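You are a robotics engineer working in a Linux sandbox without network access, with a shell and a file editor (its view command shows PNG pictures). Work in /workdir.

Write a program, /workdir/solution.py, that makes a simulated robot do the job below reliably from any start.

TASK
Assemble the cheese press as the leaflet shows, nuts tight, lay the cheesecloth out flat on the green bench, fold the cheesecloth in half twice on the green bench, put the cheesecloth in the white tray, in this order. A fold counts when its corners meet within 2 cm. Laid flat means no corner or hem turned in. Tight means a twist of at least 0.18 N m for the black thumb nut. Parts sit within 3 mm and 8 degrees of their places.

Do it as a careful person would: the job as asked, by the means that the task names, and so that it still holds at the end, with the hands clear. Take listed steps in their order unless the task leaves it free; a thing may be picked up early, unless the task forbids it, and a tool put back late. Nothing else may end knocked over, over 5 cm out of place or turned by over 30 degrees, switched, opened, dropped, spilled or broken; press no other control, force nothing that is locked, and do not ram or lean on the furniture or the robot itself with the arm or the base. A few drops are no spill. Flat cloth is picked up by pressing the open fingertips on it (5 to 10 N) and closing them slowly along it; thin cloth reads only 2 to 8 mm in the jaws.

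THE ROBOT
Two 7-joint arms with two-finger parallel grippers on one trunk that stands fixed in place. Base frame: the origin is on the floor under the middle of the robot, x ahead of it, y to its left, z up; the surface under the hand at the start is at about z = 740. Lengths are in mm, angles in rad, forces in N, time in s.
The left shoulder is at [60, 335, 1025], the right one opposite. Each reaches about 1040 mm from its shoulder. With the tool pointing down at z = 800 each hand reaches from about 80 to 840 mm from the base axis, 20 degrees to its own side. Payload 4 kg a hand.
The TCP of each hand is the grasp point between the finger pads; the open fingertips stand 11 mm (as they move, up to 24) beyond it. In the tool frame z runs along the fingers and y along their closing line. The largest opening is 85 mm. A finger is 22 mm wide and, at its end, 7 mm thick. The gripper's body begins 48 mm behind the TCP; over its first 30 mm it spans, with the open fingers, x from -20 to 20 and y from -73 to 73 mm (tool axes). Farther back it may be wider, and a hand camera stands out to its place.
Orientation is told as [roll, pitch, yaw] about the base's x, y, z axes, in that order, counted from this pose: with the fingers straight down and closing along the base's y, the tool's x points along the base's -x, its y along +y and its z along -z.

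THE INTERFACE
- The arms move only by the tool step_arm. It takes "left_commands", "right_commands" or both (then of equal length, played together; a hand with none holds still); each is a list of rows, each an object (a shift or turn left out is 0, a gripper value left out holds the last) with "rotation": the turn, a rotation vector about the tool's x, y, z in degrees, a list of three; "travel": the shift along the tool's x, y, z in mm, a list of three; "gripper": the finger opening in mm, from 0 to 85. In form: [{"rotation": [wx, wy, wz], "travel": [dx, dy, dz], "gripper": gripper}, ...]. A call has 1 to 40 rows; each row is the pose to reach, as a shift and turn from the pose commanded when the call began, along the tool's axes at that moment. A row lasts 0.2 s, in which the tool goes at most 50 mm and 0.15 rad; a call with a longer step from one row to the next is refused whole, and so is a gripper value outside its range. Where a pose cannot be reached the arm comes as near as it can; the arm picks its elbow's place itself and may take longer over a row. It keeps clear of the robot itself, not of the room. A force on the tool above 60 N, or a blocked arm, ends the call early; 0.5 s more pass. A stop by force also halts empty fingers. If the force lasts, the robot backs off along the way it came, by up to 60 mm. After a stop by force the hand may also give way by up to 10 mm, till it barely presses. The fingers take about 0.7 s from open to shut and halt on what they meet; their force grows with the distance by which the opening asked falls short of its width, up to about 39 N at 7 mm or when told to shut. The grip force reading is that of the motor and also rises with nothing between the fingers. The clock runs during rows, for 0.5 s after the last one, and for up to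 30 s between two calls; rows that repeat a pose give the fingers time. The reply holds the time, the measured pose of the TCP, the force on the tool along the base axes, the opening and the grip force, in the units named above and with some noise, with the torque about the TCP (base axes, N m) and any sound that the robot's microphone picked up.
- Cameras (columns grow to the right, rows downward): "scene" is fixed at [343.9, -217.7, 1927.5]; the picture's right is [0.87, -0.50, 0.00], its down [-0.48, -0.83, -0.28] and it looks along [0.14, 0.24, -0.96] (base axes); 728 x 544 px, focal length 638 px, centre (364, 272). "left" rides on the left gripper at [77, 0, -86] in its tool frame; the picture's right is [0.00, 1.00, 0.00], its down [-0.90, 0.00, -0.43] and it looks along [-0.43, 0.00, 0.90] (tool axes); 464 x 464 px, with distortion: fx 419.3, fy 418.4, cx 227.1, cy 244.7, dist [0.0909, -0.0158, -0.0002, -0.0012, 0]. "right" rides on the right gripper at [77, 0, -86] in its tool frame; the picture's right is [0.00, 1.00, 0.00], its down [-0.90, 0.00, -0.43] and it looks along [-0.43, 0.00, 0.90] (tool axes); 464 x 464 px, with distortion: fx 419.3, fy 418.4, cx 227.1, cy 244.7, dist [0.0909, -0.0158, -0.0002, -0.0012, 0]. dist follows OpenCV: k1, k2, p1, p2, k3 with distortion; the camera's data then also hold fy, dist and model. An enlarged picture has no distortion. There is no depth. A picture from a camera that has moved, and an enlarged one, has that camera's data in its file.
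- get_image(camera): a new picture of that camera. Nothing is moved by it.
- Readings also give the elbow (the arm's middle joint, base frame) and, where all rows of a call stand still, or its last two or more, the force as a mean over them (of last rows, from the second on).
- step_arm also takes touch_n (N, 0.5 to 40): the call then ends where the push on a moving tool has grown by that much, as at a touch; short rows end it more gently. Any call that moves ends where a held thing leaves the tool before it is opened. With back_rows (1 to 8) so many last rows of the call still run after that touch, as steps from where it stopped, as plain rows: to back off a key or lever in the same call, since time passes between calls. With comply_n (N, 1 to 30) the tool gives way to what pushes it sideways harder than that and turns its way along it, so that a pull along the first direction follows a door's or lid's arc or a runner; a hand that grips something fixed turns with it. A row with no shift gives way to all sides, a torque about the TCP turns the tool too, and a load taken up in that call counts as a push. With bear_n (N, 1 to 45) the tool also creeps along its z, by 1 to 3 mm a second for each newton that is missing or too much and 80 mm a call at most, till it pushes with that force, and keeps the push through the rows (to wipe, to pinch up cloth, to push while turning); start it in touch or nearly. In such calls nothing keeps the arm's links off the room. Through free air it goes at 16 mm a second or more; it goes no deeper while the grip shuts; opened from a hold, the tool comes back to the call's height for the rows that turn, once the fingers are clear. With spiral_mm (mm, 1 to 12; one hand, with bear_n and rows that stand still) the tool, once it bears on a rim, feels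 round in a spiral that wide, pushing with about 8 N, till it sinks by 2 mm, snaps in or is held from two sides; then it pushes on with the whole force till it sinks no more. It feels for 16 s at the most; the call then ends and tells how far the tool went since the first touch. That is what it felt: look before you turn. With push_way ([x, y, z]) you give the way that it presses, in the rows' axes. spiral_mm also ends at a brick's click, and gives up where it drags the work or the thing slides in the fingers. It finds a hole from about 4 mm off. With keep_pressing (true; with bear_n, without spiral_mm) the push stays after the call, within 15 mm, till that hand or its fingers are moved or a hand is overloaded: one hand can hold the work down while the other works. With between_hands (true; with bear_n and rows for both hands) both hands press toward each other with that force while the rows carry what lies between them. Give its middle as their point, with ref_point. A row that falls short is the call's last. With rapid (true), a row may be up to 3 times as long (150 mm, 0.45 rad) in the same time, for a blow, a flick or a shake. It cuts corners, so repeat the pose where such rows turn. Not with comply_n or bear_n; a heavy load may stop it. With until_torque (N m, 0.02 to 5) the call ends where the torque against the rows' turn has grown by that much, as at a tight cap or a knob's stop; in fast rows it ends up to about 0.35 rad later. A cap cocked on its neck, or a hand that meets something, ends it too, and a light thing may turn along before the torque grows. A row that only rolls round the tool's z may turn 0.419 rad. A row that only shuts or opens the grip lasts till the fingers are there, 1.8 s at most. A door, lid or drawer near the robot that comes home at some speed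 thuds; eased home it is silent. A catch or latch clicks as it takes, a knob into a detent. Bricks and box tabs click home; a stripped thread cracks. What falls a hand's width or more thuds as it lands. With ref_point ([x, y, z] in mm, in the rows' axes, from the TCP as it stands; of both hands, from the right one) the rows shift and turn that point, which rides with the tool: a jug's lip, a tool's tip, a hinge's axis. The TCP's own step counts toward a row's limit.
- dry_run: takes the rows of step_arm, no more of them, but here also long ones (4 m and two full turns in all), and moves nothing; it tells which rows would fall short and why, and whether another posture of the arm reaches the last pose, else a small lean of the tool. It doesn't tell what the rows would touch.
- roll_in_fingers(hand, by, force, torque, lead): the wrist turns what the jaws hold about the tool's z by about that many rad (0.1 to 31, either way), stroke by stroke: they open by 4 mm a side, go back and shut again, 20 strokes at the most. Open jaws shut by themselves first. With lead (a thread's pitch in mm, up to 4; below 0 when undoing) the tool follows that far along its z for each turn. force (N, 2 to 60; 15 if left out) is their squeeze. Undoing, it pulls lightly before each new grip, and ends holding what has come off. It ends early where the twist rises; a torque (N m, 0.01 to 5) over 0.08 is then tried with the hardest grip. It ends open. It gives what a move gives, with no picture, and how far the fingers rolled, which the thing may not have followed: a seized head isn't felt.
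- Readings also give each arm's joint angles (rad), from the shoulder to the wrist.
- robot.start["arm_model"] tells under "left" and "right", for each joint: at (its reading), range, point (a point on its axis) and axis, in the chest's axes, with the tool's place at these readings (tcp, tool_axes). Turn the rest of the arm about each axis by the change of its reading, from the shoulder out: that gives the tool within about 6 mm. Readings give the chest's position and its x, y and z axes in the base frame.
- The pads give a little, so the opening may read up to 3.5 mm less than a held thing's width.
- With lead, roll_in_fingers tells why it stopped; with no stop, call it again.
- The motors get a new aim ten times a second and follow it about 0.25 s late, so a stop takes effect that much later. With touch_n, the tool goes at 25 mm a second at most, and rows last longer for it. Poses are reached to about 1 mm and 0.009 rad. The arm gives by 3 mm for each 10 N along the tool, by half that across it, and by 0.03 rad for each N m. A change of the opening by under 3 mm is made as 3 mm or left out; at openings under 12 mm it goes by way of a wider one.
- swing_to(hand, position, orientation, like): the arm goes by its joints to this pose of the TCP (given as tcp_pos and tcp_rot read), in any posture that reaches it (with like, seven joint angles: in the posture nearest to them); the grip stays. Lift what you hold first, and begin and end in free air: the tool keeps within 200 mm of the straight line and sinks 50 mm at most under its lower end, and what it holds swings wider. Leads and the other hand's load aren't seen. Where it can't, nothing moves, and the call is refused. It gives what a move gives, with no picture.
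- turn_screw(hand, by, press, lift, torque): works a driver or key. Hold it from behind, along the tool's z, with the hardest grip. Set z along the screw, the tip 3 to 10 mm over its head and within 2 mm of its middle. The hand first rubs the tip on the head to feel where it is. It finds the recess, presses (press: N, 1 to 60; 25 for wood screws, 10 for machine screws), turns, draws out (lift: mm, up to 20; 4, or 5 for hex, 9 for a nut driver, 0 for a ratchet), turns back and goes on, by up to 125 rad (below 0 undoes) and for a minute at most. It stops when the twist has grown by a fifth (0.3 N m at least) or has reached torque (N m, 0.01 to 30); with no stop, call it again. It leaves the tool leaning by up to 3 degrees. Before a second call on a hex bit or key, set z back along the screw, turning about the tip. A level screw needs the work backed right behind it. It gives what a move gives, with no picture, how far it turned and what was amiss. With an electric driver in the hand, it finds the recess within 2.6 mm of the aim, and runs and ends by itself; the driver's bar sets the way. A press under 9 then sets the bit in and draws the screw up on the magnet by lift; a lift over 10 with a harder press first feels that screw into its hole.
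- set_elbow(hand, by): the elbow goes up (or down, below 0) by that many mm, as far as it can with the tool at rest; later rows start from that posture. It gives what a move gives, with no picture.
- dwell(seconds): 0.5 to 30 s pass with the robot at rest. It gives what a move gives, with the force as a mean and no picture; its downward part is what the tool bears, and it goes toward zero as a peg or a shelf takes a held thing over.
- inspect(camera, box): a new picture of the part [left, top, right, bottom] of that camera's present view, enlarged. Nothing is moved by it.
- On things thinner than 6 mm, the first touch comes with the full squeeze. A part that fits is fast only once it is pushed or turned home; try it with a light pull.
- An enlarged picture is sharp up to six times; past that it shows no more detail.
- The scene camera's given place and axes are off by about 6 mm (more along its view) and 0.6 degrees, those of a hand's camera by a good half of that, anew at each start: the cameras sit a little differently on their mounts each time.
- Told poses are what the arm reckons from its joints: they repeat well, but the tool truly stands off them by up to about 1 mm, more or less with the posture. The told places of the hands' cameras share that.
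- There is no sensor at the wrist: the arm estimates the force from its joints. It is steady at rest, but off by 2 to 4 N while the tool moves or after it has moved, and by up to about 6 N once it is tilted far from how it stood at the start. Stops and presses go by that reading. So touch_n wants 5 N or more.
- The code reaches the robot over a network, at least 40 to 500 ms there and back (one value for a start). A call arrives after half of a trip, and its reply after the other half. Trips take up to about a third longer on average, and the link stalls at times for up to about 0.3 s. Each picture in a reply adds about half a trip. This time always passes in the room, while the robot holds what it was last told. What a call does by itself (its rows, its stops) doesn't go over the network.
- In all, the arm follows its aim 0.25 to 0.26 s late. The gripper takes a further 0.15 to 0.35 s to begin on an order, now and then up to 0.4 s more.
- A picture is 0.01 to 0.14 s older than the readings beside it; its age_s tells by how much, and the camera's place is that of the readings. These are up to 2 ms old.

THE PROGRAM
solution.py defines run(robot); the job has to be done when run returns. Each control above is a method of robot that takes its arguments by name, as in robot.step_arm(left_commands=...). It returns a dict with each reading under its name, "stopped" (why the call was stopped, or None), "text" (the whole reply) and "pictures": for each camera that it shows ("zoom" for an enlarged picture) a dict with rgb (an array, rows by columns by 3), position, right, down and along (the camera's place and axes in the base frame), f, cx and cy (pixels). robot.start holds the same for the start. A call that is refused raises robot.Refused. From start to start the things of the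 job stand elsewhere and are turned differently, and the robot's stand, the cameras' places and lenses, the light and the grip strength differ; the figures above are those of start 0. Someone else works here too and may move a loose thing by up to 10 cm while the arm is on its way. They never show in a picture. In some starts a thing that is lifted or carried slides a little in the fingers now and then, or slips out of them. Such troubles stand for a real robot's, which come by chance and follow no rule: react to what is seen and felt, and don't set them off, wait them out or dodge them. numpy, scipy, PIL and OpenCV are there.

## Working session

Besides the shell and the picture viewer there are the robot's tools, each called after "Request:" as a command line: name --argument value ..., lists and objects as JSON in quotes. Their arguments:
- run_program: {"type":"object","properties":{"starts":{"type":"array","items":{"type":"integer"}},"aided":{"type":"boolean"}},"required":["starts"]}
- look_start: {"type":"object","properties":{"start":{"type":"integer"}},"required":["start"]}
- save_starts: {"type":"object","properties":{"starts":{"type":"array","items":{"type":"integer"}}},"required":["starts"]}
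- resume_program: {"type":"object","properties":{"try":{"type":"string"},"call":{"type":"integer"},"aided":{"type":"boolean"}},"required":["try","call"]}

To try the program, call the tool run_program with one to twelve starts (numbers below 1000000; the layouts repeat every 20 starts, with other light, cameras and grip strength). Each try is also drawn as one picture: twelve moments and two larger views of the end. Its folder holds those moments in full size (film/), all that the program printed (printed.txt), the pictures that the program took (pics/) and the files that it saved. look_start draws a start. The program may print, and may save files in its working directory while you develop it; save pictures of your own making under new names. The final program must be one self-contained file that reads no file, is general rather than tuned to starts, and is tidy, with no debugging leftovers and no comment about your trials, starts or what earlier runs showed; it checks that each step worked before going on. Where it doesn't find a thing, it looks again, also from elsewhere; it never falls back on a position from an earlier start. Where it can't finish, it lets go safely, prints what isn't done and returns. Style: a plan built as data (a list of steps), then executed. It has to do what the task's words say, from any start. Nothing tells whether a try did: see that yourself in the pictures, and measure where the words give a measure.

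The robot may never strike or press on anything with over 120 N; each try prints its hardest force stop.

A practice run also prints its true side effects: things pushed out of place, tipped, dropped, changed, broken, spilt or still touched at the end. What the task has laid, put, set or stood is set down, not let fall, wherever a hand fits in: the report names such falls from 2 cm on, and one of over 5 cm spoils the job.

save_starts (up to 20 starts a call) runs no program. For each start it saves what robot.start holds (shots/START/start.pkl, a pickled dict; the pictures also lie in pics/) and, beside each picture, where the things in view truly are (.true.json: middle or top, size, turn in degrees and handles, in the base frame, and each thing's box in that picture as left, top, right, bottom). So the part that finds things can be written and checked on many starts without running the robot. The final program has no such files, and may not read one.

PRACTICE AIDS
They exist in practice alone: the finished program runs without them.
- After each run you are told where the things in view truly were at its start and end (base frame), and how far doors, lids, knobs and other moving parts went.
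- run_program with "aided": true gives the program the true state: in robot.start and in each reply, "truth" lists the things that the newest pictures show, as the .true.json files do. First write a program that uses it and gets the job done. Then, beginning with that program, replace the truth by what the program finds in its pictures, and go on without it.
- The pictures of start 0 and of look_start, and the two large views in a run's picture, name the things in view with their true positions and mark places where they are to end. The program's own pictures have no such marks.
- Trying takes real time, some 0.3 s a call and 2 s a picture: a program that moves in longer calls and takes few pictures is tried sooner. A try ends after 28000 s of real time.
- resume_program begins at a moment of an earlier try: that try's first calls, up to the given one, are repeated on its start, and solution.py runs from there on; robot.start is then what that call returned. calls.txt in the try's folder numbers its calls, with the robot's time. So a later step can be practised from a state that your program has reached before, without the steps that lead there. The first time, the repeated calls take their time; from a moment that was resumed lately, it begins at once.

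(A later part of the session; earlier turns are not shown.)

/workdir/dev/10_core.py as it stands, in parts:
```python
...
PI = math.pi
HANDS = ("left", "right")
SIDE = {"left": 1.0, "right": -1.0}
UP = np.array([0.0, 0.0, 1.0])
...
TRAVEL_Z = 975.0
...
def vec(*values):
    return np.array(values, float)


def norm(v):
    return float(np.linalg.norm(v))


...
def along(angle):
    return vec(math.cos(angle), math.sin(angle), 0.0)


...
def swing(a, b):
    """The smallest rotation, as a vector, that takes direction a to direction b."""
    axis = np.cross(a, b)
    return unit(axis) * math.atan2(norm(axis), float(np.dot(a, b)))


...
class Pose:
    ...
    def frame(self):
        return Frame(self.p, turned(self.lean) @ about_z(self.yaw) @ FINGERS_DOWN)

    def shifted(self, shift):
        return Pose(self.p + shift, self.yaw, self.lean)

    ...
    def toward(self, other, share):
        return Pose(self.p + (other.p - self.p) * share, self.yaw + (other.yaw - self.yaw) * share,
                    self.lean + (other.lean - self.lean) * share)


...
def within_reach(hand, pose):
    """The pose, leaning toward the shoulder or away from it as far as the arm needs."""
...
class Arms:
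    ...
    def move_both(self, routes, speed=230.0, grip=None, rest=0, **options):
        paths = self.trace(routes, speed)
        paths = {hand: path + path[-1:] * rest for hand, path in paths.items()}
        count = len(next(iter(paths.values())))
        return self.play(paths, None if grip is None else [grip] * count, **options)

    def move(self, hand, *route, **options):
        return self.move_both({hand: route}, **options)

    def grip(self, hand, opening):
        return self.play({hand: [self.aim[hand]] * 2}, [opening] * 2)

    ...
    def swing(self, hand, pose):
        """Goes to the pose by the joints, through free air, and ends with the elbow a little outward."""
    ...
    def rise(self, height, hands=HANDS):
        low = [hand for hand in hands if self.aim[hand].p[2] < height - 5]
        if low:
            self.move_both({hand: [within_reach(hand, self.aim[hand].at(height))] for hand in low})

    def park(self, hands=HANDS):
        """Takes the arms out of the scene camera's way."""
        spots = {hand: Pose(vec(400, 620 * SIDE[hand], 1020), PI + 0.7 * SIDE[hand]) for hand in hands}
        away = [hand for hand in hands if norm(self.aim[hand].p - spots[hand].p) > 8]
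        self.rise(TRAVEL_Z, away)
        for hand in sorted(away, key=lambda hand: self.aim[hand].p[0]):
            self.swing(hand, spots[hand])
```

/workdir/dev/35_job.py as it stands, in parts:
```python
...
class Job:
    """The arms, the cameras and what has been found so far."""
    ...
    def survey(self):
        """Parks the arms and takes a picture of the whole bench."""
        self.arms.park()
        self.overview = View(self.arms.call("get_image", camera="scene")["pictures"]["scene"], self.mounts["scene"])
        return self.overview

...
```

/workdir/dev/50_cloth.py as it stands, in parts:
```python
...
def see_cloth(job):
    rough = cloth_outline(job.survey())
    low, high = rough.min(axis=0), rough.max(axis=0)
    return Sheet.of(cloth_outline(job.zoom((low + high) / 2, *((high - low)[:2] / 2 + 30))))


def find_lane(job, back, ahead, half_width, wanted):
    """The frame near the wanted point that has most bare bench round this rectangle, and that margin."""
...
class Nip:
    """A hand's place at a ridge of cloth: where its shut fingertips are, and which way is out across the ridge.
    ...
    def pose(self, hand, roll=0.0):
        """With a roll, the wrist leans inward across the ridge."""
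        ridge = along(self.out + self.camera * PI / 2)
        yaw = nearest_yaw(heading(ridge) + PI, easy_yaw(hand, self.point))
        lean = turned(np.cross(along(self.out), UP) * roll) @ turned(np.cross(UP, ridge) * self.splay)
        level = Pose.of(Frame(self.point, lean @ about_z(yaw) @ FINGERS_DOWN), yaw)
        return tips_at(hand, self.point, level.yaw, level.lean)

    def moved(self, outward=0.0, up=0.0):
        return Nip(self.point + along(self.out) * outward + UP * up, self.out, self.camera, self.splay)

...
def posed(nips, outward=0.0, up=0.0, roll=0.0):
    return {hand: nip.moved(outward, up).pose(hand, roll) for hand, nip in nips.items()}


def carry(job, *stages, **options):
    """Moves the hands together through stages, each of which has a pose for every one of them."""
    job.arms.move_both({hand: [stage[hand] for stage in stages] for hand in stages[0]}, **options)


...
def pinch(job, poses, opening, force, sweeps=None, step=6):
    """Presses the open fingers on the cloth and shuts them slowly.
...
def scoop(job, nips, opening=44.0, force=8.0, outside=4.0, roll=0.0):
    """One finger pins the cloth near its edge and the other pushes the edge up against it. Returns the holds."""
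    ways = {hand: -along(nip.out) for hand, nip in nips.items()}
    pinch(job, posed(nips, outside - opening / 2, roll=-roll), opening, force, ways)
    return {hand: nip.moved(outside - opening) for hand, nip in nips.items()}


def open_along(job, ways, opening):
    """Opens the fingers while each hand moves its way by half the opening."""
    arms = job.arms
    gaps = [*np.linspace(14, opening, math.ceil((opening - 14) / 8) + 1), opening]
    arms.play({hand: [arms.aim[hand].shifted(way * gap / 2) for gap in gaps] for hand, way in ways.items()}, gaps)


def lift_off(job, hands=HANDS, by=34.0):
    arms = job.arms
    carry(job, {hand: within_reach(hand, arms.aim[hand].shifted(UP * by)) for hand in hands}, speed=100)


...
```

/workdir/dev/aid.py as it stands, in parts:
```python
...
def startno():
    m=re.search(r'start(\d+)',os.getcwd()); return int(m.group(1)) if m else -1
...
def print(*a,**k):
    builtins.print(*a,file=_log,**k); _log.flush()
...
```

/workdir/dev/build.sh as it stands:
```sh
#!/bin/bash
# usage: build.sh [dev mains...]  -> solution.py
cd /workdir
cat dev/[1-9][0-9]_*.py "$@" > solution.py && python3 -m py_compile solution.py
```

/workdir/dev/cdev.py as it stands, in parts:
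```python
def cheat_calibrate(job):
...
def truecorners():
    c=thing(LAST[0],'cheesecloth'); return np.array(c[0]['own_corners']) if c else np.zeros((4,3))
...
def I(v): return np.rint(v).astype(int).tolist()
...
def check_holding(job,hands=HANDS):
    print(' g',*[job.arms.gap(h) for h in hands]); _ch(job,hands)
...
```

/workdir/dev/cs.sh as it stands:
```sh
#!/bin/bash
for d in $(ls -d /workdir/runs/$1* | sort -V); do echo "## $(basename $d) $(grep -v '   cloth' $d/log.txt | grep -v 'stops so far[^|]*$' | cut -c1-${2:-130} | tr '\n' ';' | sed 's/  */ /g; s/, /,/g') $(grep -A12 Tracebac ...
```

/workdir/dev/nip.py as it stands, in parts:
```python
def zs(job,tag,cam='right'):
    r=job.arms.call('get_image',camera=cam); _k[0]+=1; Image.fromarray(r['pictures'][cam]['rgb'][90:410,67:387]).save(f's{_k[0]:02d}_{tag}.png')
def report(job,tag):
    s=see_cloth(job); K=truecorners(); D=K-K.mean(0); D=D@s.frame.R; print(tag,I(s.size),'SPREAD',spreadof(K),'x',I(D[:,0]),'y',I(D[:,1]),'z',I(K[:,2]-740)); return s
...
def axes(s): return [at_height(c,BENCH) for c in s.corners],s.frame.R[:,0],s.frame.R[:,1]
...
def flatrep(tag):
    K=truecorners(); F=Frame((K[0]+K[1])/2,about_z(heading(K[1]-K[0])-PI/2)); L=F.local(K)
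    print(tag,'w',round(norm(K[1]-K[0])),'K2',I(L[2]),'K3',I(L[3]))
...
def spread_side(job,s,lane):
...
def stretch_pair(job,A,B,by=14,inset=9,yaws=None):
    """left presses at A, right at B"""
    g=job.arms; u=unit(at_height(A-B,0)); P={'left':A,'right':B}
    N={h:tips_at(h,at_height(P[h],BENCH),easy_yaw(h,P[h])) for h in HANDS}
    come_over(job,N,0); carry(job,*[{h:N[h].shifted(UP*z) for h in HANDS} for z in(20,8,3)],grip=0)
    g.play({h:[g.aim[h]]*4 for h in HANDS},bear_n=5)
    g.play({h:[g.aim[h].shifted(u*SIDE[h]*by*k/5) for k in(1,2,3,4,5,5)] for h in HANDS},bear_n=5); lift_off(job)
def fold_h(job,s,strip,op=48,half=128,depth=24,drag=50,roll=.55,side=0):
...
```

View /workdir/v/a.png

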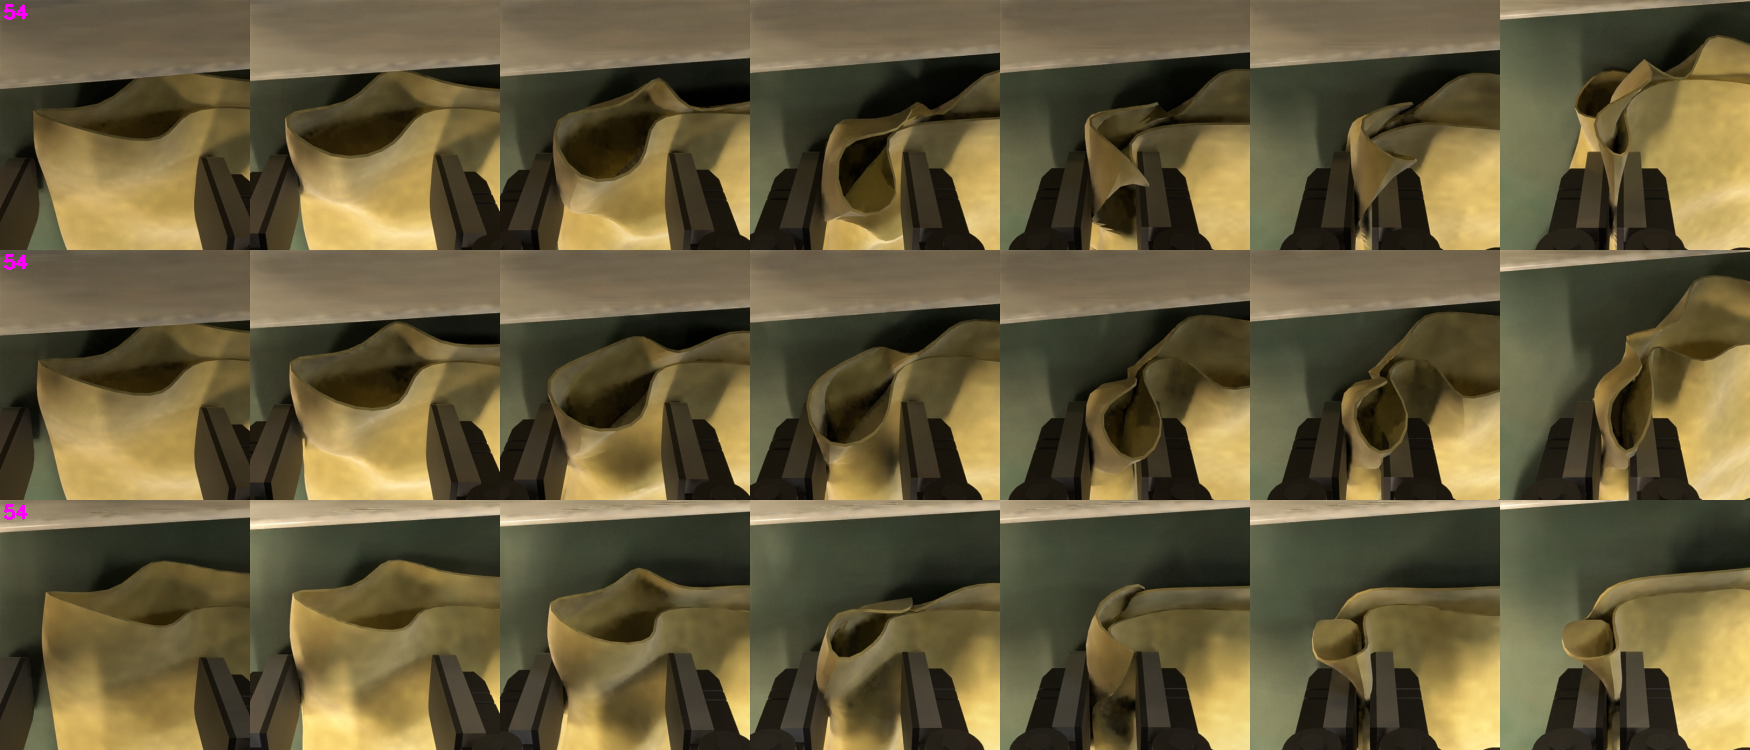

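```bash
cd /workdir && for r in 002 003 004 005 006 007 008 009 010 011 012 013 014 015 016 017 018 019 020 021 022 025 026 027 028 029 030 031 032; do d=$(ls -d runs/${r}_* | head -1); [ -n "$d" ] && echo "$r $(ls -d runs/${r}_* | wc -l) $(tail -60 $d/solution.py | grep -E '^def ' | cut -c5-40 | sed 's/(.*//' | tr '\n' ' ')"; done; cat dev/main_c6.py | cut -c1-220 | tail -50
```

```text
002 1 run 
003 1 rpy down run 
004 2 proj run 
005 12 proj run 
006 1 proj things thing snap hsnap state pinch run 
007 7 state startno cloth tip pinch park run 
008 7 tip pinch park run 
009 7 park arc letgo run 
010 1 thing snap hsnap state startno cloth print _logged run 
011 7 run 
012 7 extremes run 
013 7 extremes spot route line spread release run 
014 7 drag run 
015 7 line spread reachable way drag run 
016 7 line spread reachable way drag run 
017 2 spread reachable way drag run 
018 1 park letgo outline extremes spot route line spread reachable way drag run 
019 4 traced _i _keep _lk _sh stroke wind run 
020 1 _i _keep _lk _sh stroke regrip wind run 
021 1 _i _keep _lk _sh stroke regrip wind run 
022 1 _lk _sh steady_base stroke regrip wind run 
025 7 way drag toppinch bear pair lay flatten spreadof park run 
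026 7 cheat_calibrate _keepreply _z truecorners spreadof I gaps check_holding run 
027 7 cheat_calibrate _keepreply _z truecorners spreadof I gaps check_holding hang run 
028 7 _z truecorners spreadof I gaps check_holding hang lift2 zs run 
029 7 carry_over let_fall_out zs report Q run 
030 1 scoop carry_over let_fall_out zs report Q KK run 
031 7 zs report Q wipe_out crimp fix_posture run 
032 7 pat moved axes run 
    S={'left':spot('left',nl,turned(UP*.2)@f,turned(UP*.2)@-e),'right':spot('right',nr,f,e)}
    g.move_both({h:[S[h][0].at(1000)] for h in HANDS})
    pinch(g,S,opening)
    W=310-2*(out+opening)
    def line(x,z,w=W,lean=0): return {h:Pose(vec(x,35+SIDE[h]*w/2,z),PI,vec(0,-lean,0)) for h in HANDS}
    def route(*L): return {h:[l[h] for l in L] for h in HANDS}
    g.move_both({h:[g.aim[h].at(800)] for h in HANDS},speed=100)
    g.move_both(route(line(330,900,W-10),line(480,1085),line(640,1085,W,.2)),speed=200,rest=1)
    g.move_both(route(line(640,1060,W,.2),line(380,810),line(330,777),line(280,775)),speed=150,rest=1); state(g,'laid')
    letgo(g,{h:vec(0,SIDE[h],0) for h in HANDS})
    park(g); K=cloth(snap(g,'flat',mid,220))
    fr,fl,nl,nr=K
    e=unit(at_height(fl-fr,0)); d=vec(e[1],-e[0],0)
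    S={'left':spot('left',nl,d,-e),'right':spot('right',nr,d,e)}
    g.move_both({h:[S[h][0].at(900)] for h in HANDS})
    pinch(g,S,opening)
    goal={'left':fl,'right':fr}
    g.move_both({h:arc(g.aim[h],goal[h]-e*SIDE[h]*(out+opening)+d*0,110,rel1) for h in HANDS},speed=130,rest=1); state(g,'over')
    letgo(g,{h:e*SIDE[h] for h in HANDS},extra=ex1)
    park(g); K=cloth(snap(g,'fold1',mid+d*75,190)); print('miss',(K[3]-K[0])[:2],(K[2]-K[1])[:2])
    TH=.38
    def scissor(h,corner,d,s,hem,out=-4):
        return spot(h,corner,d,s,PI+SIDE[h]*PI/2,hem,TH*np.cross(UP,e*SIDE[h]),out)
    far=K[1]+d*max(0,(K[2]-K[1])@d); near=(K[1]+d*((K[2]-K[1])@d)/2)-d*154
    S={'left':scissor('left',near,-e,d,hem2),'right':scissor('right',far,-e,-d,hem2+4)}
    g.move_both({h:[S[h][0].at(930).shifted(e*60*SIDE[h]),S[h][0].at(860)] for h in HANDS})
    pinch(g,S,opening,thick=2)
    sh=K[0]-K[1]
    g.move_both({h:arc(g.aim[h],at_height(S[h][0].p+S[h][1]*19+sh+e*(hem2+4*(h=='right')),0),110,rel2) for h in HANDS},speed=130,rest=1); state(g,'over2'); hsnap(g,'o2','right')
    letgo(g,{h:-d*SIDE[h] for h in HANDS},extra=ex2)
    park(g); K=cloth(snap(g,'fold2',mid+d*75-e*75,130)); print('spread',max(norm((a-b)[:2]) for a in K for b in K))
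    T=vec(*tray['centre']); ty=math.radians(tray['yaw'])
    a=along(nearest_yaw(ty,heading(-e),PI/2)); b=np.cross(UP,a); dy=wrap(heading(a)-heading(-e))
    C=K.mean(0); far=C+d*max((K-C)@d); near=near+sh
    if carry=='two':
        S={'left':scissor('left',near,e,d,8),'right':scissor('right',far,e,-d,8)}
        g.move_both({h:[S[h][0].at(930).shifted(e*60*SIDE[h]),S[h][0].at(860)] for h in HANDS})
        pinch(g,S,opening,thick=4)
        A=dict(g.aim); M=(A['left'].p+A['right'].p)/2
        def at(P,z,turn,more=0): 
            return {h:Pose(at_height(P+about_z(turn)@(A[h].p-M),z),A[h].yaw+turn,about_z(turn)@A[h].lean*(1+more*(h=='left'))) for h in HANDS}
        g.move_both(route(at(M+e*10,820,0),at(M+e*60,900,0),at(M+e*100,965,0),at(T-a*85,965,dy,.5),at(T-a*85,915,dy,.5),at(T-a*20,850,dy,.7),at(T+a*40,800,dy,.9),at(T+a*70,783,dy,1)),speed=130,rest=1); state(g,'tray')
        letgo(g,{h:-b*SIDE[h] for h in HANDS},50)
    else:
        P,s=spot('right',far,e,-d,PI/2,8,out=-4)
        g.move('right',P.at(900)); pinch(g,{'right':(P,s)},opening,thick=4)
        A=g.aim['right']; G=T+a*75+b*45
        g.move('right',A.at(785),A.shifted(-e*30).at(812),Pose(at_height(G-a*30,812),A.yaw+dy),Pose(at_height(G,783),A.yaw+dy),speed=110,rest=1)
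        state(g,'tray',['right']); letgo(g,{'right':b},50)
    park(g); K=cloth(snap(g,'tray',T,150)); print('spread',max(norm((a-b)[:2]) for a in K for b in K))
```

```bash
cd /workdir && sed -n '/^def wipe_out/,$p' runs/031_start*/solution.py | head -52 | cut -c1-230; dev/cs.sh 031 130 | cut -c1-520
```

```text
def wipe_out(job,ends,opening,forward,tag,cam='right'):
    arms=job.arms
    ways={h:-along(n.out) for h,n in ends.items()}
    open_along(job,ways,opening); zs(job,tag,cam)
    arms.move_both({h:[arms.aim[h].shifted(ways[h]*forward)] for h in HANDS},speed=50)
    arms.play({h:[arms.aim[h]]*4 for h in HANDS},bear_n=5)
    arms.move_both({h:[within_reach(h,arms.aim[h].shifted(UP*30))] for h in HANDS},speed=100); zs(job,tag,cam)
def crimp(job,ends,tip,tag,cam='right',wide=32,narrow=20):
    arms=job.arms
    P={h:n.pose(h,-along(n.out)*(tip-wide/2-5)) for h,n in ends.items()}
    arms.move_both({h:[p.shifted(UP*z) for z in(30,10,4)] for h,p in P.items()},grip=wide,speed=80)
    arms.play({h:[arms.aim[h]]*4 for h in HANDS},bear_n=7)
    G=[*np.arange(wide-4,narrow-1,-4.),narrow,narrow]
    arms.play({h:[arms.aim[h]]*len(G) for h in HANDS},G,bear_n=7); zs(job,tag,cam)
    arms.move_both({h:[within_reach(h,arms.aim[h].shifted(UP*30))] for h in HANDS},speed=60); zs(job,tag,cam)
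def fix_posture(job):
    g=job.arms
    for h in HANDS:
        q=g.joints(h)
        if q[1]<-0.2 or abs(q[0])>1.6:
            print(' posture',h,q.round(1).tolist()); r=g.reading
            g.call('swing_to',hand=h,position=r[h+'_tcp_pos'],orientation=r[h+'_tcp_rot'],like=[-.6*SIDE[h],.3,0,1.4,0,1.4,0]); g.resync(h)
def run(robot):
    job=Job(robot); g=job.arms; n=startno(); v=(n//20-1)%7
    mode,op,inset,cr=[('d',44,0,0),('d',36,0,1),('d',56,0,1),('d',44,0,1),('s',44,15,1),('s',44,45,1),('S',44,15,0)][v]
    print('V',mode,op,inset,cr)
    tray=cheat_calibrate(job)
    try:
        s=see_cloth(job)
        lane=Frame(vec(480,45,BENCH))
        take_near_corners(job,s); spread_on(job,lane)
        s=see_cloth(job); K=truecorners(); print('flat',I(s.frame.local(K)[:,:2].ravel())); Q(job); fix_posture(job)
        C=[at_height(c,BENCH) for c in s.corners]; X,Y=s.frame.R[:,0],s.frame.R[:,1]; o=s.frame.yaw+PI/2
        t=PI/4*(mode=='d'); back=op-14
        held=scoop(job,{'left':Nip(C[2]+X*inset,o+t,-1,0),'right':Nip(C[1]-X*inset,o-t,-1,-.2 if t==0 else 0)},op,high=900); zs(job,'a')
        if mode=='S':
            def st(y,z): return {h:n.pose(h,Y*y+UP*z) for h,n in held.items()}
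            g.move_both(by_hand(st(-5,20),st(-60,300),st(-60,300)),speed=130,rest=2)
            g.move_both(by_hand(st(20,290),st(-130,130),st(-170,110),st(-150,100),st(-60,20),st(-45,6)),speed=110,rest=1); zs(job,'b')
            open_along(job,dict.fromkeys(HANDS,Y),44); zs(job,'b'); raise_hands(job,830)
        else:
            ends={'left':Nip(C[3]+X*inset+along(o-t)*back,o-t,-1,0),'right':Nip(C[0]-X*inset+along(o+t)*back,o+t,-1,0)}
            carry_over(job,held,ends,0,6); zs(job,'b'); wipe_out(job,ends,op/2+6,op-8,'c')
            K=truecorners(); print('wiped',I(K[1]-K[0]),I(K[2]-K[3]))
            if cr: crimp(job,ends,op-4,'d')
        s=see_cloth(job); K=truecorners(); print('F1',I(s.size),'miss',I(K[1]-K[0]),I(K[2]-K[3]))
    except Trouble as t: print('TROUBLE',t); job.survey()
"""Assemble the cheese press, then spread, fold and put away the cheesecloth.

Lengths are in mm and angles in rad, in the robot's base frame unless a name says otherwise.
"""
import math
## 031_start35 V d 44 0 0; g 3.2 2.0; g 2.0 2.0;flat [162,-156,157,152,-159,152,-142,-154]; q [-0.4,0.4,0.5,1.5,-0.2,1.3,0.2] [-0.5,0.4,0.3,1.5,-0.1,1.3,0.1]; g 2.0 0.0;TROUBLE the right hand does not hold the cloth; 
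## 031_start55 V d 36 0 1; g 2.0 2.0; g 2.0 2.0;flat [161,-157,155,150,-160,141,-147,-153]; q [-0.4,0.4,0.5,1.5,-0.2,1.3,0.2] [-0.5,0.4,0.3,1.5,-0.1,1.3,0.1]; g 2.4 0.0;TROUBLE the right hand does not hold the cloth; 
## 031_start75 V d 56 0 1; g 3.6 2.0; g 1.6 2.0;flat [162,-155,155,152,-161,142,-141,-150]; q [-1.1,0.4,-0.5,1.5,0.2,1.3,-0.2] [-0.2,0.4,0.7,1.5,-0.3,1.3,0.3]; g 2.4 0.0;TROUBLE the right hand does not hold the cloth; 
## 031_start95 V d 44 0 1; g 1.6 1.9; g 1.6 1.9;flat [161,-155,155,153,-161,141,-140,-148]; q [-1.2,0.5,-0.7,1.5,0.3,1.3,-0.3] [-0.5,0.3,0.3,1.5,-0.1,1.3,0.1]; g 1.9 0.0;TROUBLE the right hand does not hold the cloth; 
## 031_start115 V s 44 15 1; g 1.9 1.9; g 1.9 1.9;flat [162,-155,156,153,-160,145,-142,-148]; q [-1.4,0.6,-1.2,1.5,0.6,1.4,-0.5] [-0.2,0.4,0.7,1.5,-0.3,1.3,0.3]; g 2.4 1.9; g 2.4 1.9;wiped [7,39,1] [7,5,19]; #39 step_arm: left hand out of reach,approached as far as the arm can: row 4 (row 4: the arm would meet the other arm; short by; q [0.46,0.69,-0.94,1.42,0.56,1.31,-1.36] [0.5,0.74,0.29,1.03,-0.19,1.4,-0.32];TROUBLE the cloth was not found; #41 step_arm: left hand out of reach,approached as far as the arm can: r
## 031_start135 V s 44 45 1; g 2.0 2.0; g 2.0 2.0;flat [162,-156,157,152,-160,143,-139,-132]; q [-0.4,0.4,0.4,1.5,-0.1,1.3,0.1] [-0.2,0.4,0.7,1.5,-0.2,1.3,0.2]; g 2.0 3.2; g 2.0 2.0;wiped [-1,8,18] [-4,43,6];F1 [312,144] miss [-4,7,17] [-2,51,3]; 
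## 031_start155 V S 44 15 0; g 2.3 3.1; g 2.3 2.1;flat [163,-154,157,152,-159,147,-144,-149]; q [-1.4,0.6,-1.2,1.5,0.6,1.4,-0.5] [-0.6,0.4,0.2,1.5,-0.1,1.3,0.1]; g 2.1 3.1;F1 [273,171] miss [24,-43,0] [5,-53,-11]; 
```

```bash
cd /workdir && python3 - <<'E'
s=open('dev/10_core.py').read()
old=s[s.index("        self.rise(TRAVEL_Z, away)\n"):]
new='''        self.rise(TRAVEL_Z, away)
        for hand in sorted(away, key=lambda hand: self.aim[hand].p[0]):
            try:
                self.swing(hand, spots[hand])
            except Trouble:
                self.move(hand, within_reach(hand, self.aim[hand].shifted(vec(0, 200 * SIDE[hand], 0))))
                self.swing(hand, spots[hand])
'''
open('dev/10_core.py','w').write(s.replace(old,new))
E
cat > dev/main_c19.py <<'E'
def state2(job,tag,s,cam):
    zs(job,tag,cam); K=truecorners(); D=(K-K.mean(0))@s.frame.R; print(' ',tag,'x',I(D[:,0]),'y',I(D[:,1]),'z',I(K[:,2]-740))
def end_nips(s,far):
    C,X,Y=axes(s); near=[h for h in HANDS if h!=far][0]; k=int(SIDE[far]); o=s.frame.yaw-k*PI/2
    a,b=((C[0],C[3]),(C[1],C[2]))[::k]
    return [{far:Nip(e[0]-X*20,o,k,.2),near:Nip(e[1]+X*18,o,k,-.28)} for e in (a,b)]
def wipe(job,held,strokes,force=0):
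    st=lambda d,z:{h:n.moved(d,z+11*abs(math.sin(n.splay))).pose(h) for h,n in held.items()}
    carry(job,st(strokes[0][0],45),grip=0,rest=3); carry(job,*[st(*x) for x in strokes],speed=50)
def fold_flip(job,s,far,mode):
    g=job.arms; N,_=end_nips(s,far); held=scoop(job,N,44,8,5); st=lambda d,z,r=0: posed(held,d,z,r); out={h:along(n.out) for h,n in held.items()}
    carry(job,st(0,20),st(10,150),st(70,305),speed=170,rest=1); check_holding(job)
    carry(job,st(70,283),st(-140,46),st(-190,13),st(-237,11),speed=150); state2(job,'laid',s,far)
    D=234; p=lambda sh,z,r=0: st(-237+D*sh,z,r); r=.5*(mode=='b')
    carry(job,p(.04,18),p(.42,.42*D),p(.58,.42*D),p(.88,13+.12*D,r),speed=110); carry(job,p(1,8,r),speed=60,rest=1); state2(job,'over',s,far)
    open_along(job,out,46); state2(job,'open',s,far)
    if mode=='c':
        g.move_both({h:[g.aim[h].shifted(UP*3),g.aim[h].shifted(UP*3+out[h]*44)] for h in HANDS},speed=40)
    lift_off(job); state2(job,'off',s,far)
    if mode=='a': wipe(job,held,[(0,22),(8,15),(16,8),(19,5)])
    if mode=='b': wipe(job,held,[(-10,22),(-8,14),(6,12),(22,7),(28,5)])
    if mode=='c': wipe(job,held,[(20,22),(24,5)])
    lift_off(job); state2(job,'wiped',s,far)
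def fold_wide(job,s,far,op):
    g=job.arms; N,to=end_nips(s,far); held=scoop(job,N,op,8,5); state2(job,'held',s,far); t=op-5
    ends={h:n.moved(t-5) for h,n in to.items()}; D=np.mean([norm(ends[h].point-held[h].point) for h in held])
    st=lambda sh,z: posed({h:held[h].toward(ends[h],sh) for h in held},0,z)
    carry(job,st(.04,18),st(.42,.42*D),st(.58,.42*D),st(.88,13+.12*D),speed=110); carry(job,st(1,13),speed=60,rest=1); state2(job,'over',s,far)
    open_along(job,{h:-along(n.out) for h,n in to.items()},56); state2(job,'open',s,far); lift_off(job,by=50); state2(job,'off',s,far)
    wipe(job,to,[(t+15,45),(t+15,12),(t/2-5,11),(t/2-14,6)]); lift_off(job); state2(job,'wiped',s,far)
def fold_mid(job,s,far,mode):
    g=job.arms; C,X,Y=axes(s); near=[h for h in HANDS if h!=far][0]; o=s.frame.yaw-PI/2
    F,E=(C[0]+C[1])/2,(C[2]+C[3])/2
    held={far:Nip(F-X*16+UP*2,o,1,.2),near:Nip(E+X*(13 if mode=='f' else 30)+UP*2,o,1,-.28)}
    if mode=='g':
        n={near:Nip(E,s.frame.yaw+PI,-int(SIDE[near])*-1)}; h1=scoop(job,n,44,8,5); carry(job,posed(h1,0,45),speed=80); state2(job,'hump',s,near)
        g.grip(near,40); lift_off(job,[near]); state2(job,'hump',s,near)
    pinch(job,posed(held),48 if mode=='f' else 60,20 if mode=='f' else 5); state2(job,'held',s,near)
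    st=lambda d,z,r=0: posed(held,d,z,r)
    carry(job,st(0,23),st(0,188),speed=130); state2(job,'hang',s,near)
    carry(job,st(-190,190),speed=130,rest=2)
    carry(job,st(-190,154),st(-50,45,-.38),st(-12,12,-.55),st(0,8,-.55),speed=120,rest=1)
    open_along(job,dict.fromkeys(HANDS,-Y+UP*.52),30); lift_off(job); state2(job,'off',s,near)
def run(robot):
    job=Job(robot); g=job.arms; n=startno(); v=VAR[n]
    print('V',v)
    tray=cheat_calibrate(job)
    try:
        s=see_cloth(job); lane,sp=find_lane(job,160,175,157,vec(480,0,0))
        spread_side(job,s,lane); s=see_cloth(job); C,X,Y=axes(s)
        stretch_pair(job,C[1]+(-X-Y)*14,C[3]+(X+Y)*8)
        s=see_cloth(job); flatrep('s1')
        strip,sp=find_lane(job,85,100,172,vec(420,0,0))
        fold_h(job,s,strip)
        s=see_cloth(job); K=truecorners(); print('F1',I(s.size),'miss',I((K[0]-K[3])@s.frame.R),I((K[1]-K[2])@s.frame.R))
        if v in 'abc': fold_flip(job,s,'right',v)
        elif v in 'de': fold_wide(job,s,'right',82 if v=='d' else 63)
        else: fold_mid(job,s,'right',v)
        s=report(job,'F2')
    except Trouble as t:
        print('TROUBLE',t); g.move_both({h:[g.aim[h]]*3 for h in HANDS},grip=40); job.survey()
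VAR=dict(zip(range(73,200,20),'abcdefg'))
E
sed -i 's/^def check_holding(job,hands=HANDS):\n    print/XX/' dev/cdev.py; dev/build.sh dev/aid.py dev/cdev.py dev/nip.py dev/main_c19.py && python3 dev/mock.py 73 133 173 193
```

```text
73 calls 77 F2 [246, 208] SPREAD 342 x [128, 141, -151, -118] y [-91, 94, 107, -111] z [1, 1, 1, 1]
133 calls 75 F2 [246, 208] SPREAD 342 x [128, 141, -151, -118] y [-91, 94, 107, -111] z [1, 1, 1, 1]
173 calls 71 F2 [246, 208] SPREAD 342 x [128, 141, -151, -118] y [-91, 94, 107, -111] z [1, 1, 1, 1]
193 calls 80 F2 [246, 208] SPREAD 342 x [128, 141, -151, -118] y [-91, 94, 107, -111] z [1, 1, 1, 1]
```

Request:
run_program --starts '[73,93,113,133,153,173,193]' --aided true

```text
start 73: the program ran to its end; ended at 188 s after 77 calls; force stops 0; side effects: none; picture: runs/046_start73/film.png
truly, at the start (base frame, mm): cheese press base middle [640.0, 304.0, 810.0], turned -148.0 degrees; cheese hoop middle [421.0, 391.0, 775.0], turned 24.0 degrees; wooden follower middle [395.0, 248.0, 784.0], turned 89.0 degrees; press bar middle [312.0, 312.0, 766.0], turned -88.0 degrees; black thumb nut middle [290.0, 170.0, 757.0], turned 18.0 degrees; black thumb nut middle [415.0, 147.0, 757.0], turned 173.0 degrees; cheesecloth middle [509.0, -70.0, 751.0], its own corners [[639.0, -145.0, 741.0], [651.0, 20.0, 741.0], [358.0, 10.0, 741.0], [401.0, -207.0, 741.0]], 59% lying open; green bench top [663.0, -170.0, 740.0], turned -90.0 degrees; cloth tray top [595.0, -349.0, 744.0], turned -102.0 degrees; press parts board middle [383.0, 280.0, 748.0], turned -88.0 degrees; white tray middle [595.0, -349.0, 755.0], turned -102.0 degrees
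truly, at the end (base frame, mm): cheese press base middle [640.0, 304.0, 810.0], turned -148.0 degrees; cheese hoop middle [421.0, 391.0, 775.0], turned 24.0 degrees; wooden follower middle [395.0, 248.0, 784.0], turned 89.0 degrees; press bar middle [312.0, 312.0, 766.0], turned -88.0 degrees; black thumb nut middle [290.0, 170.0, 757.0], turned 18.0 degrees; black thumb nut middle [415.0, 147.0, 757.0], turned 173.0 degrees; cheesecloth middle [366.0, 37.0, 745.0], its own corners [[274.0, 114.0, 741.0], [302.0, 70.0, 742.0], [303.0, 107.0, 743.0], [274.0, 107.0, 741.0]], 29% lying open; green bench top [663.0, -170.0, 740.0], turned -90.0 degrees; cloth tray top [595.0, -349.0, 744.0], turned -102.0 degrees; brown shorts middle [661.0, -632.0, 772.0], its own corners (two of the hem, then the upper outer ends) [[618.0, -593.0, 741.0], [638.0, -699.0, 741.0], [666.0, -710.0, 763.0], [575.0, -600.0, 741.0]], the middle of its top edge [675.0, -712.0, 791.0], 21% lying open; white tray middle [595.0, -349.0, 755.0], turned -102.0 degrees; press parts board middle [383.0, 280.0, 748.0], turned -88.0 degrees

start 93: the program ran to its end; ended at 192 s after 77 calls; force stops 0; side effects: none; picture: runs/046_start93/film.png
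truly, at the start (base frame, mm): cheese press base middle [640.0, 304.0, 810.0], turned -149.0 degrees; cheese hoop middle [421.0, 391.0, 775.0], turned 24.0 degrees; wooden follower middle [395.0, 248.0, 784.0], turned 89.0 degrees; press bar middle [312.0, 312.0, 766.0], turned -88.0 degrees; black thumb nut middle [290.0, 170.0, 757.0], turned 18.0 degrees; black thumb nut middle [415.0, 147.0, 757.0], turned 173.0 degrees; cheesecloth middle [509.0, -70.0, 751.0], its own corners [[639.0, -145.0, 741.0], [651.0, 20.0, 741.0], [358.0, 10.0, 741.0], [401.0, -207.0, 741.0]], 59% lying open; green bench top [663.0, -170.0, 740.0], turned -90.0 degrees; cloth tray top [595.0, -350.0, 744.0], turned -102.0 degrees; white tray middle [595.0, -350.0, 755.0], turned -102.0 degrees; press parts board middle [383.0, 280.0, 748.0], turned -88.0 degrees
truly, at the end (base frame, mm): cheese press base middle [640.0, 304.0, 810.0], turned -149.0 degrees; cheese hoop middle [421.0, 391.0, 775.0], turned 24.0 degrees; wooden follower middle [395.0, 248.0, 784.0], turned 89.0 degrees; press bar middle [312.0, 312.0, 766.0], turned -88.0 degrees; black thumb nut middle [290.0, 170.0, 757.0], turned 18.0 degrees; black thumb nut middle [415.0, 147.0, 757.0], turned 174.0 degrees; cheesecloth middle [390.0, 49.0, 745.0], its own corners [[324.0, 137.0, 741.0], [311.0, 114.0, 741.0], [308.0, 114.0, 742.0], [325.0, 123.0, 741.0]], 27% lying open; green bench top [663.0, -170.0, 740.0], turned -90.0 degrees; cloth tray top [595.0, -350.0, 744.0], turned -102.0 degrees; brown shorts middle [661.0, -632.0, 772.0], its own corners (two of the hem, then the upper outer ends) [[618.0, -593.0, 741.0], [638.0, -700.0, 741.0], [666.0, -711.0, 763.0], [575.0, -600.0, 741.0]], the middle of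 its top edge [674.0, -712.0, 791.0], 21% lying open; white tray middle [595.0, -350.0, 755.0], turned -102.0 degrees; press parts board middle [383.0, 280.0, 748.0], turned -88.0 degrees

start 113: the program ran to its end; ended at 178 s after 78 calls; force stops 0; side effects: none; picture: runs/046_start113/film.png
truly, at the start (base frame, mm): cheese press base middle [640.0, 304.0, 810.0], turned -148.0 degrees; cheese hoop middle [421.0, 391.0, 775.0], turned 24.0 degrees; wooden follower middle [395.0, 248.0, 784.0], turned 89.0 degrees; press bar middle [312.0, 312.0, 766.0], turned -88.0 degrees; black thumb nut middle [290.0, 170.0, 757.0], turned 18.0 degrees; black thumb nut middle [415.0, 147.0, 757.0], turned 173.0 degrees; cheesecloth middle [509.0, -70.0, 751.0], its own corners [[639.0, -145.0, 741.0], [651.0, 20.0, 741.0], [358.0, 10.0, 741.0], [401.0, -207.0, 741.0]], 59% lying open; green bench top [663.0, -170.0, 740.0], turned -90.0 degrees; cloth tray top [595.0, -349.0, 744.0], turned -102.0 degrees; press parts board middle [383.0, 280.0, 748.0], turned -88.0 degrees; white tray middle [595.0, -349.0, 755.0], turned -102.0 degrees
truly, at the end (base frame, mm): cheese press base middle [640.0, 304.0, 810.0], turned -148.0 degrees; cheese hoop middle [423.0, 398.0, 775.0], turned 23.0 degrees; wooden follower middle [395.0, 255.0, 784.0], turned 88.0 degrees; press bar middle [312.0, 321.0, 766.0], turned -89.0 degrees; black thumb nut middle [289.0, 179.0, 757.0], turned 17.0 degrees; black thumb nut middle [413.0, 154.0, 757.0], turned 171.0 degrees; cheesecloth middle [397.0, 72.0, 746.0], its own corners [[320.0, 149.0, 741.0], [316.0, 93.0, 741.0], [313.0, 108.0, 741.0], [319.0, 132.0, 741.0]], 26% lying open; green bench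 top [663.0, -170.0, 740.0], turned -90.0 degrees; cloth tray top [595.0, -349.0, 744.0], turned -102.0 degrees; brown shorts middle [661.0, -632.0, 772.0], its own corners (two of the hem, then the upper outer ends) [[618.0, -593.0, 741.0], [638.0, -699.0, 741.0], [666.0, -710.0, 763.0], [575.0, -600.0, 741.0]], the middle of its top edge [675.0, -712.0, 791.0], 21% lying open; white tray middle [595.0, -349.0, 755.0], turned -102.0 degrees; press parts board middle [383.0, 287.0, 748.0], turned -89.0 degrees

start 133: the program ran to its end; ended at 187 s after 75 calls; force stops 0; side effects: none; picture: runs/046_start133/film.png
truly, at the start (base frame, mm): cheese press base middle [640.0, 304.0, 810.0], turned -149.0 degrees; cheese hoop middle [421.0, 391.0, 775.0], turned 24.0 degrees; wooden follower middle [395.0, 248.0, 784.0], turned 89.0 degrees; press bar middle [312.0, 312.0, 766.0], turned -88.0 degrees; black thumb nut middle [290.0, 170.0, 757.0], turned 18.0 degrees; black thumb nut middle [415.0, 147.0, 757.0], turned 173.0 degrees; cheesecloth middle [509.0, -70.0, 751.0], its own corners [[639.0, -145.0, 741.0], [651.0, 20.0, 741.0], [358.0, 10.0, 741.0], [401.0, -207.0, 741.0]], 59% lying open; green bench top [663.0, -170.0, 740.0], turned -90.0 degrees; cloth tray top [595.0, -350.0, 744.0], turned -102.0 degrees; press parts board middle [383.0, 280.0, 748.0], turned -88.0 degrees; white tray middle [595.0, -350.0, 755.0], turned -102.0 degrees
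truly, at the end (base frame, mm): cheese press base middle [640.0, 304.0, 810.0], turned -149.0 degrees; cheese hoop middle [421.0, 391.0, 775.0], turned 24.0 degrees; wooden follower middle [395.0, 248.0, 784.0], turned 89.0 degrees; press bar middle [312.0, 312.0, 766.0], turned -88.0 degrees; black thumb nut middle [290.0, 170.0, 757.0], turned 18.0 degrees; black thumb nut middle [415.0, 147.0, 757.0], turned 173.0 degrees; cheesecloth middle [398.0, -173.0, 746.0], its own corners [[291.0, -202.0, 741.0], [336.0, -180.0, 761.0], [337.0, -171.0, 763.0], [292.0, -188.0, 742.0]], 25% lying open; green bench top [663.0, -170.0, 740.0], turned -90.0 degrees; cloth tray top [595.0, -350.0, 744.0], turned -102.0 degrees; brown shorts middle [661.0, -632.0, 772.0], its own corners (two of the hem, then the upper outer ends) [[618.0, -593.0, 741.0], [638.0, -700.0, 741.0], [666.0, -711.0, 763.0], [575.0, -600.0, 741.0]], the middle of its top edge [674.0, -712.0, 791.0], 21% lying open; white tray middle [595.0, -350.0, 755.0], turned -102.0 degrees; press parts board middle [383.0, 280.0, 748.0], turned -88.0 degrees

start 153: the program ran to its end; ended at 51 s after 18 calls; force stops 0; side effects: none; picture: runs/046_start153/film.png
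truly, at the start (base frame, mm): cheese press base middle [640.0, 304.0, 810.0], turned -148.0 degrees; cheese hoop middle [421.0, 391.0, 775.0], turned 24.0 degrees; wooden follower middle [395.0, 248.0, 784.0], turned 89.0 degrees; press bar middle [312.0, 312.0, 766.0], turned -88.0 degrees; black thumb nut middle [290.0, 170.0, 757.0], turned 18.0 degrees; black thumb nut middle [415.0, 147.0, 757.0], turned 173.0 degrees; cheesecloth middle [509.0, -70.0, 751.0], its own corners [[639.0, -145.0, 741.0], [651.0, 20.0, 741.0], [358.0, 10.0, 741.0], [401.0, -207.0, 741.0]], 59% lying open; green bench top [663.0, -170.0, 740.0], turned -90.0 degrees; cloth tray top [595.0, -349.0, 744.0], turned -102.0 degrees; press parts board middle [383.0, 280.0, 748.0], turned -88.0 degrees; white tray middle [595.0, -349.0, 755.0], turned -102.0 degrees
truly, at the end (base frame, mm): cheese press base middle [640.0, 304.0, 810.0], turned -148.0 degrees; cheese hoop middle [421.0, 391.0, 775.0], turned 24.0 degrees; wooden follower middle [395.0, 248.0, 784.0], turned 89.0 degrees; press bar middle [312.0, 312.0, 766.0], turned -88.0 degrees; black thumb nut middle [290.0, 170.0, 757.0], turned 18.0 degrees; black thumb nut middle [415.0, 147.0, 757.0], turned 173.0 degrees; cheesecloth middle [705.0, -30.0, 752.0], its own corners [[675.0, -201.0, 745.0], [723.0, 79.0, 741.0], [675.0, 140.0, 747.0], [648.0, -138.0, 742.0]], 29% lying open; green bench top [663.0, -170.0, 740.0], turned -90.0 degrees; cloth tray top [595.0, -349.0, 744.0], turned -102.0 degrees; brown shorts middle [661.0, -632.0, 772.0], its own corners (two of the hem, then the upper outer ends) [[618.0, -593.0, 741.0], [638.0, -699.0, 741.0], [666.0, -710.0, 763.0], [575.0, -600.0, 741.0]], the middle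 of its top edge [675.0, -712.0, 791.0], 21% lying open; white tray middle [595.0, -349.0, 755.0], turned -102.0 degrees; press parts board middle [383.0, 280.0, 748.0], turned -88.0 degrees

start 173: the program ran to its end; ended at 198 s after 71 calls; force stops 0; side effects: none; picture: runs/046_start173/film.png
truly, at the start (base frame, mm): cheese press base middle [640.0, 304.0, 810.0], turned -148.0 degrees; cheese hoop middle [421.0, 391.0, 775.0], turned 24.0 degrees; wooden follower middle [395.0, 248.0, 784.0], turned 89.0 degrees; press bar middle [312.0, 312.0, 766.0], turned -88.0 degrees; black thumb nut middle [290.0, 170.0, 757.0], turned 18.0 degrees; black thumb nut middle [415.0, 147.0, 757.0], turned 173.0 degrees; cheesecloth middle [509.0, -70.0, 751.0], its own corners [[639.0, -145.0, 741.0], [651.0, 20.0, 741.0], [358.0, 10.0, 741.0], [401.0, -207.0, 741.0]], 59% lying open; green bench top [663.0, -170.0, 740.0], turned -90.0 degrees; cloth tray top [595.0, -349.0, 744.0], turned -102.0 degrees; press parts board middle [383.0, 280.0, 748.0], turned -88.0 degrees; white tray middle [595.0, -349.0, 755.0], turned -102.0 degrees
truly, at the end (base frame, mm): cheese press base middle [640.0, 304.0, 810.0], turned -148.0 degrees; cheese hoop middle [421.0, 391.0, 775.0], turned 24.0 degrees; wooden follower middle [395.0, 248.0, 784.0], turned 89.0 degrees; press bar middle [312.0, 312.0, 766.0], turned -88.0 degrees; black thumb nut middle [290.0, 170.0, 757.0], turned 18.0 degrees; black thumb nut middle [411.0, 114.0, 748.0], turned 180.0 degrees; cheesecloth middle [390.0, 24.0, 745.0], its own corners [[328.0, 108.0, 741.0], [316.0, 107.0, 741.0], [313.0, 95.0, 742.0], [323.0, 94.0, 741.0]], 27% lying open; green bench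 top [663.0, -170.0, 740.0], turned -90.0 degrees; cloth tray top [595.0, -349.0, 744.0], turned -102.0 degrees; brown shorts middle [661.0, -632.0, 772.0], its own corners (two of the hem, then the upper outer ends) [[618.0, -593.0, 741.0], [638.0, -699.0, 741.0], [666.0, -710.0, 763.0], [575.0, -600.0, 741.0]], the middle of its top edge [675.0, -712.0, 791.0], 21% lying open; white tray middle [595.0, -349.0, 755.0], turned -102.0 degrees; press parts board middle [383.0, 280.0, 748.0], turned -88.0 degrees

start 193: the program ran to its end; ended at 199 s after 80 calls; force stops 0; side effects: none; picture: runs/046_start193/film.png
truly, at the start (base frame, mm): cheese press base middle [640.0, 304.0, 810.0], turned -148.0 degrees; cheese hoop middle [421.0, 391.0, 775.0], turned 24.0 degrees; wooden follower middle [395.0, 248.0, 784.0], turned 89.0 degrees; press bar middle [312.0, 312.0, 766.0], turned -88.0 degrees; black thumb nut middle [290.0, 170.0, 757.0], turned 18.0 degrees; black thumb nut middle [415.0, 147.0, 757.0], turned 173.0 degrees; cheesecloth middle [509.0, -70.0, 751.0], its own corners [[639.0, -145.0, 741.0], [651.0, 20.0, 741.0], [358.0, 10.0, 741.0], [401.0, -207.0, 741.0]], 59% lying open; green bench top [663.0, -170.0, 740.0], turned -90.0 degrees; cloth tray top [595.0, -349.0, 744.0], turned -102.0 degrees; press parts board middle [383.0, 280.0, 748.0], turned -88.0 degrees; white tray middle [595.0, -349.0, 755.0], turned -102.0 degrees; cheese press leaflet middle [915.0, -67.0, 873.0], turned -91.0 degrees
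truly, at the end (base frame, mm): cheese press base middle [640.0, 304.0, 810.0], turned -148.0 degrees; cheese hoop middle [421.0, 391.0, 775.0], turned 24.0 degrees; wooden follower middle [395.0, 248.0, 784.0], turned 89.0 degrees; press bar middle [312.0, 312.0, 766.0], turned -88.0 degrees; black thumb nut middle [290.0, 170.0, 757.0], turned 18.0 degrees; black thumb nut middle [415.0, 140.0, 754.0], turned 176.0 degrees; cheesecloth middle [422.0, 5.0, 747.0], its own corners [[452.0, 122.0, 741.0], [384.0, 95.0, 744.0], [321.0, 69.0, 741.0], [311.0, 41.0, 741.0]], 33% lying open; green bench top [663.0, -170.0, 740.0], turned -90.0 degrees; cloth tray top [595.0, -349.0, 744.0], turned -102.0 degrees; brown shorts middle [661.0, -632.0, 772.0], its own corners (two of the hem, then the upper outer ends) [[618.0, -593.0, 741.0], [638.0, -699.0, 741.0], [666.0, -710.0, 763.0], [575.0, -600.0, 741.0]], the middle of its top edge [675.0, -712.0, 791.0], 21% lying open; white tray middle [595.0, -349.0, 755.0], turned -102.0 degrees; press parts board middle [383.0, 280.0, 748.0], turned -88.0 degrees
```

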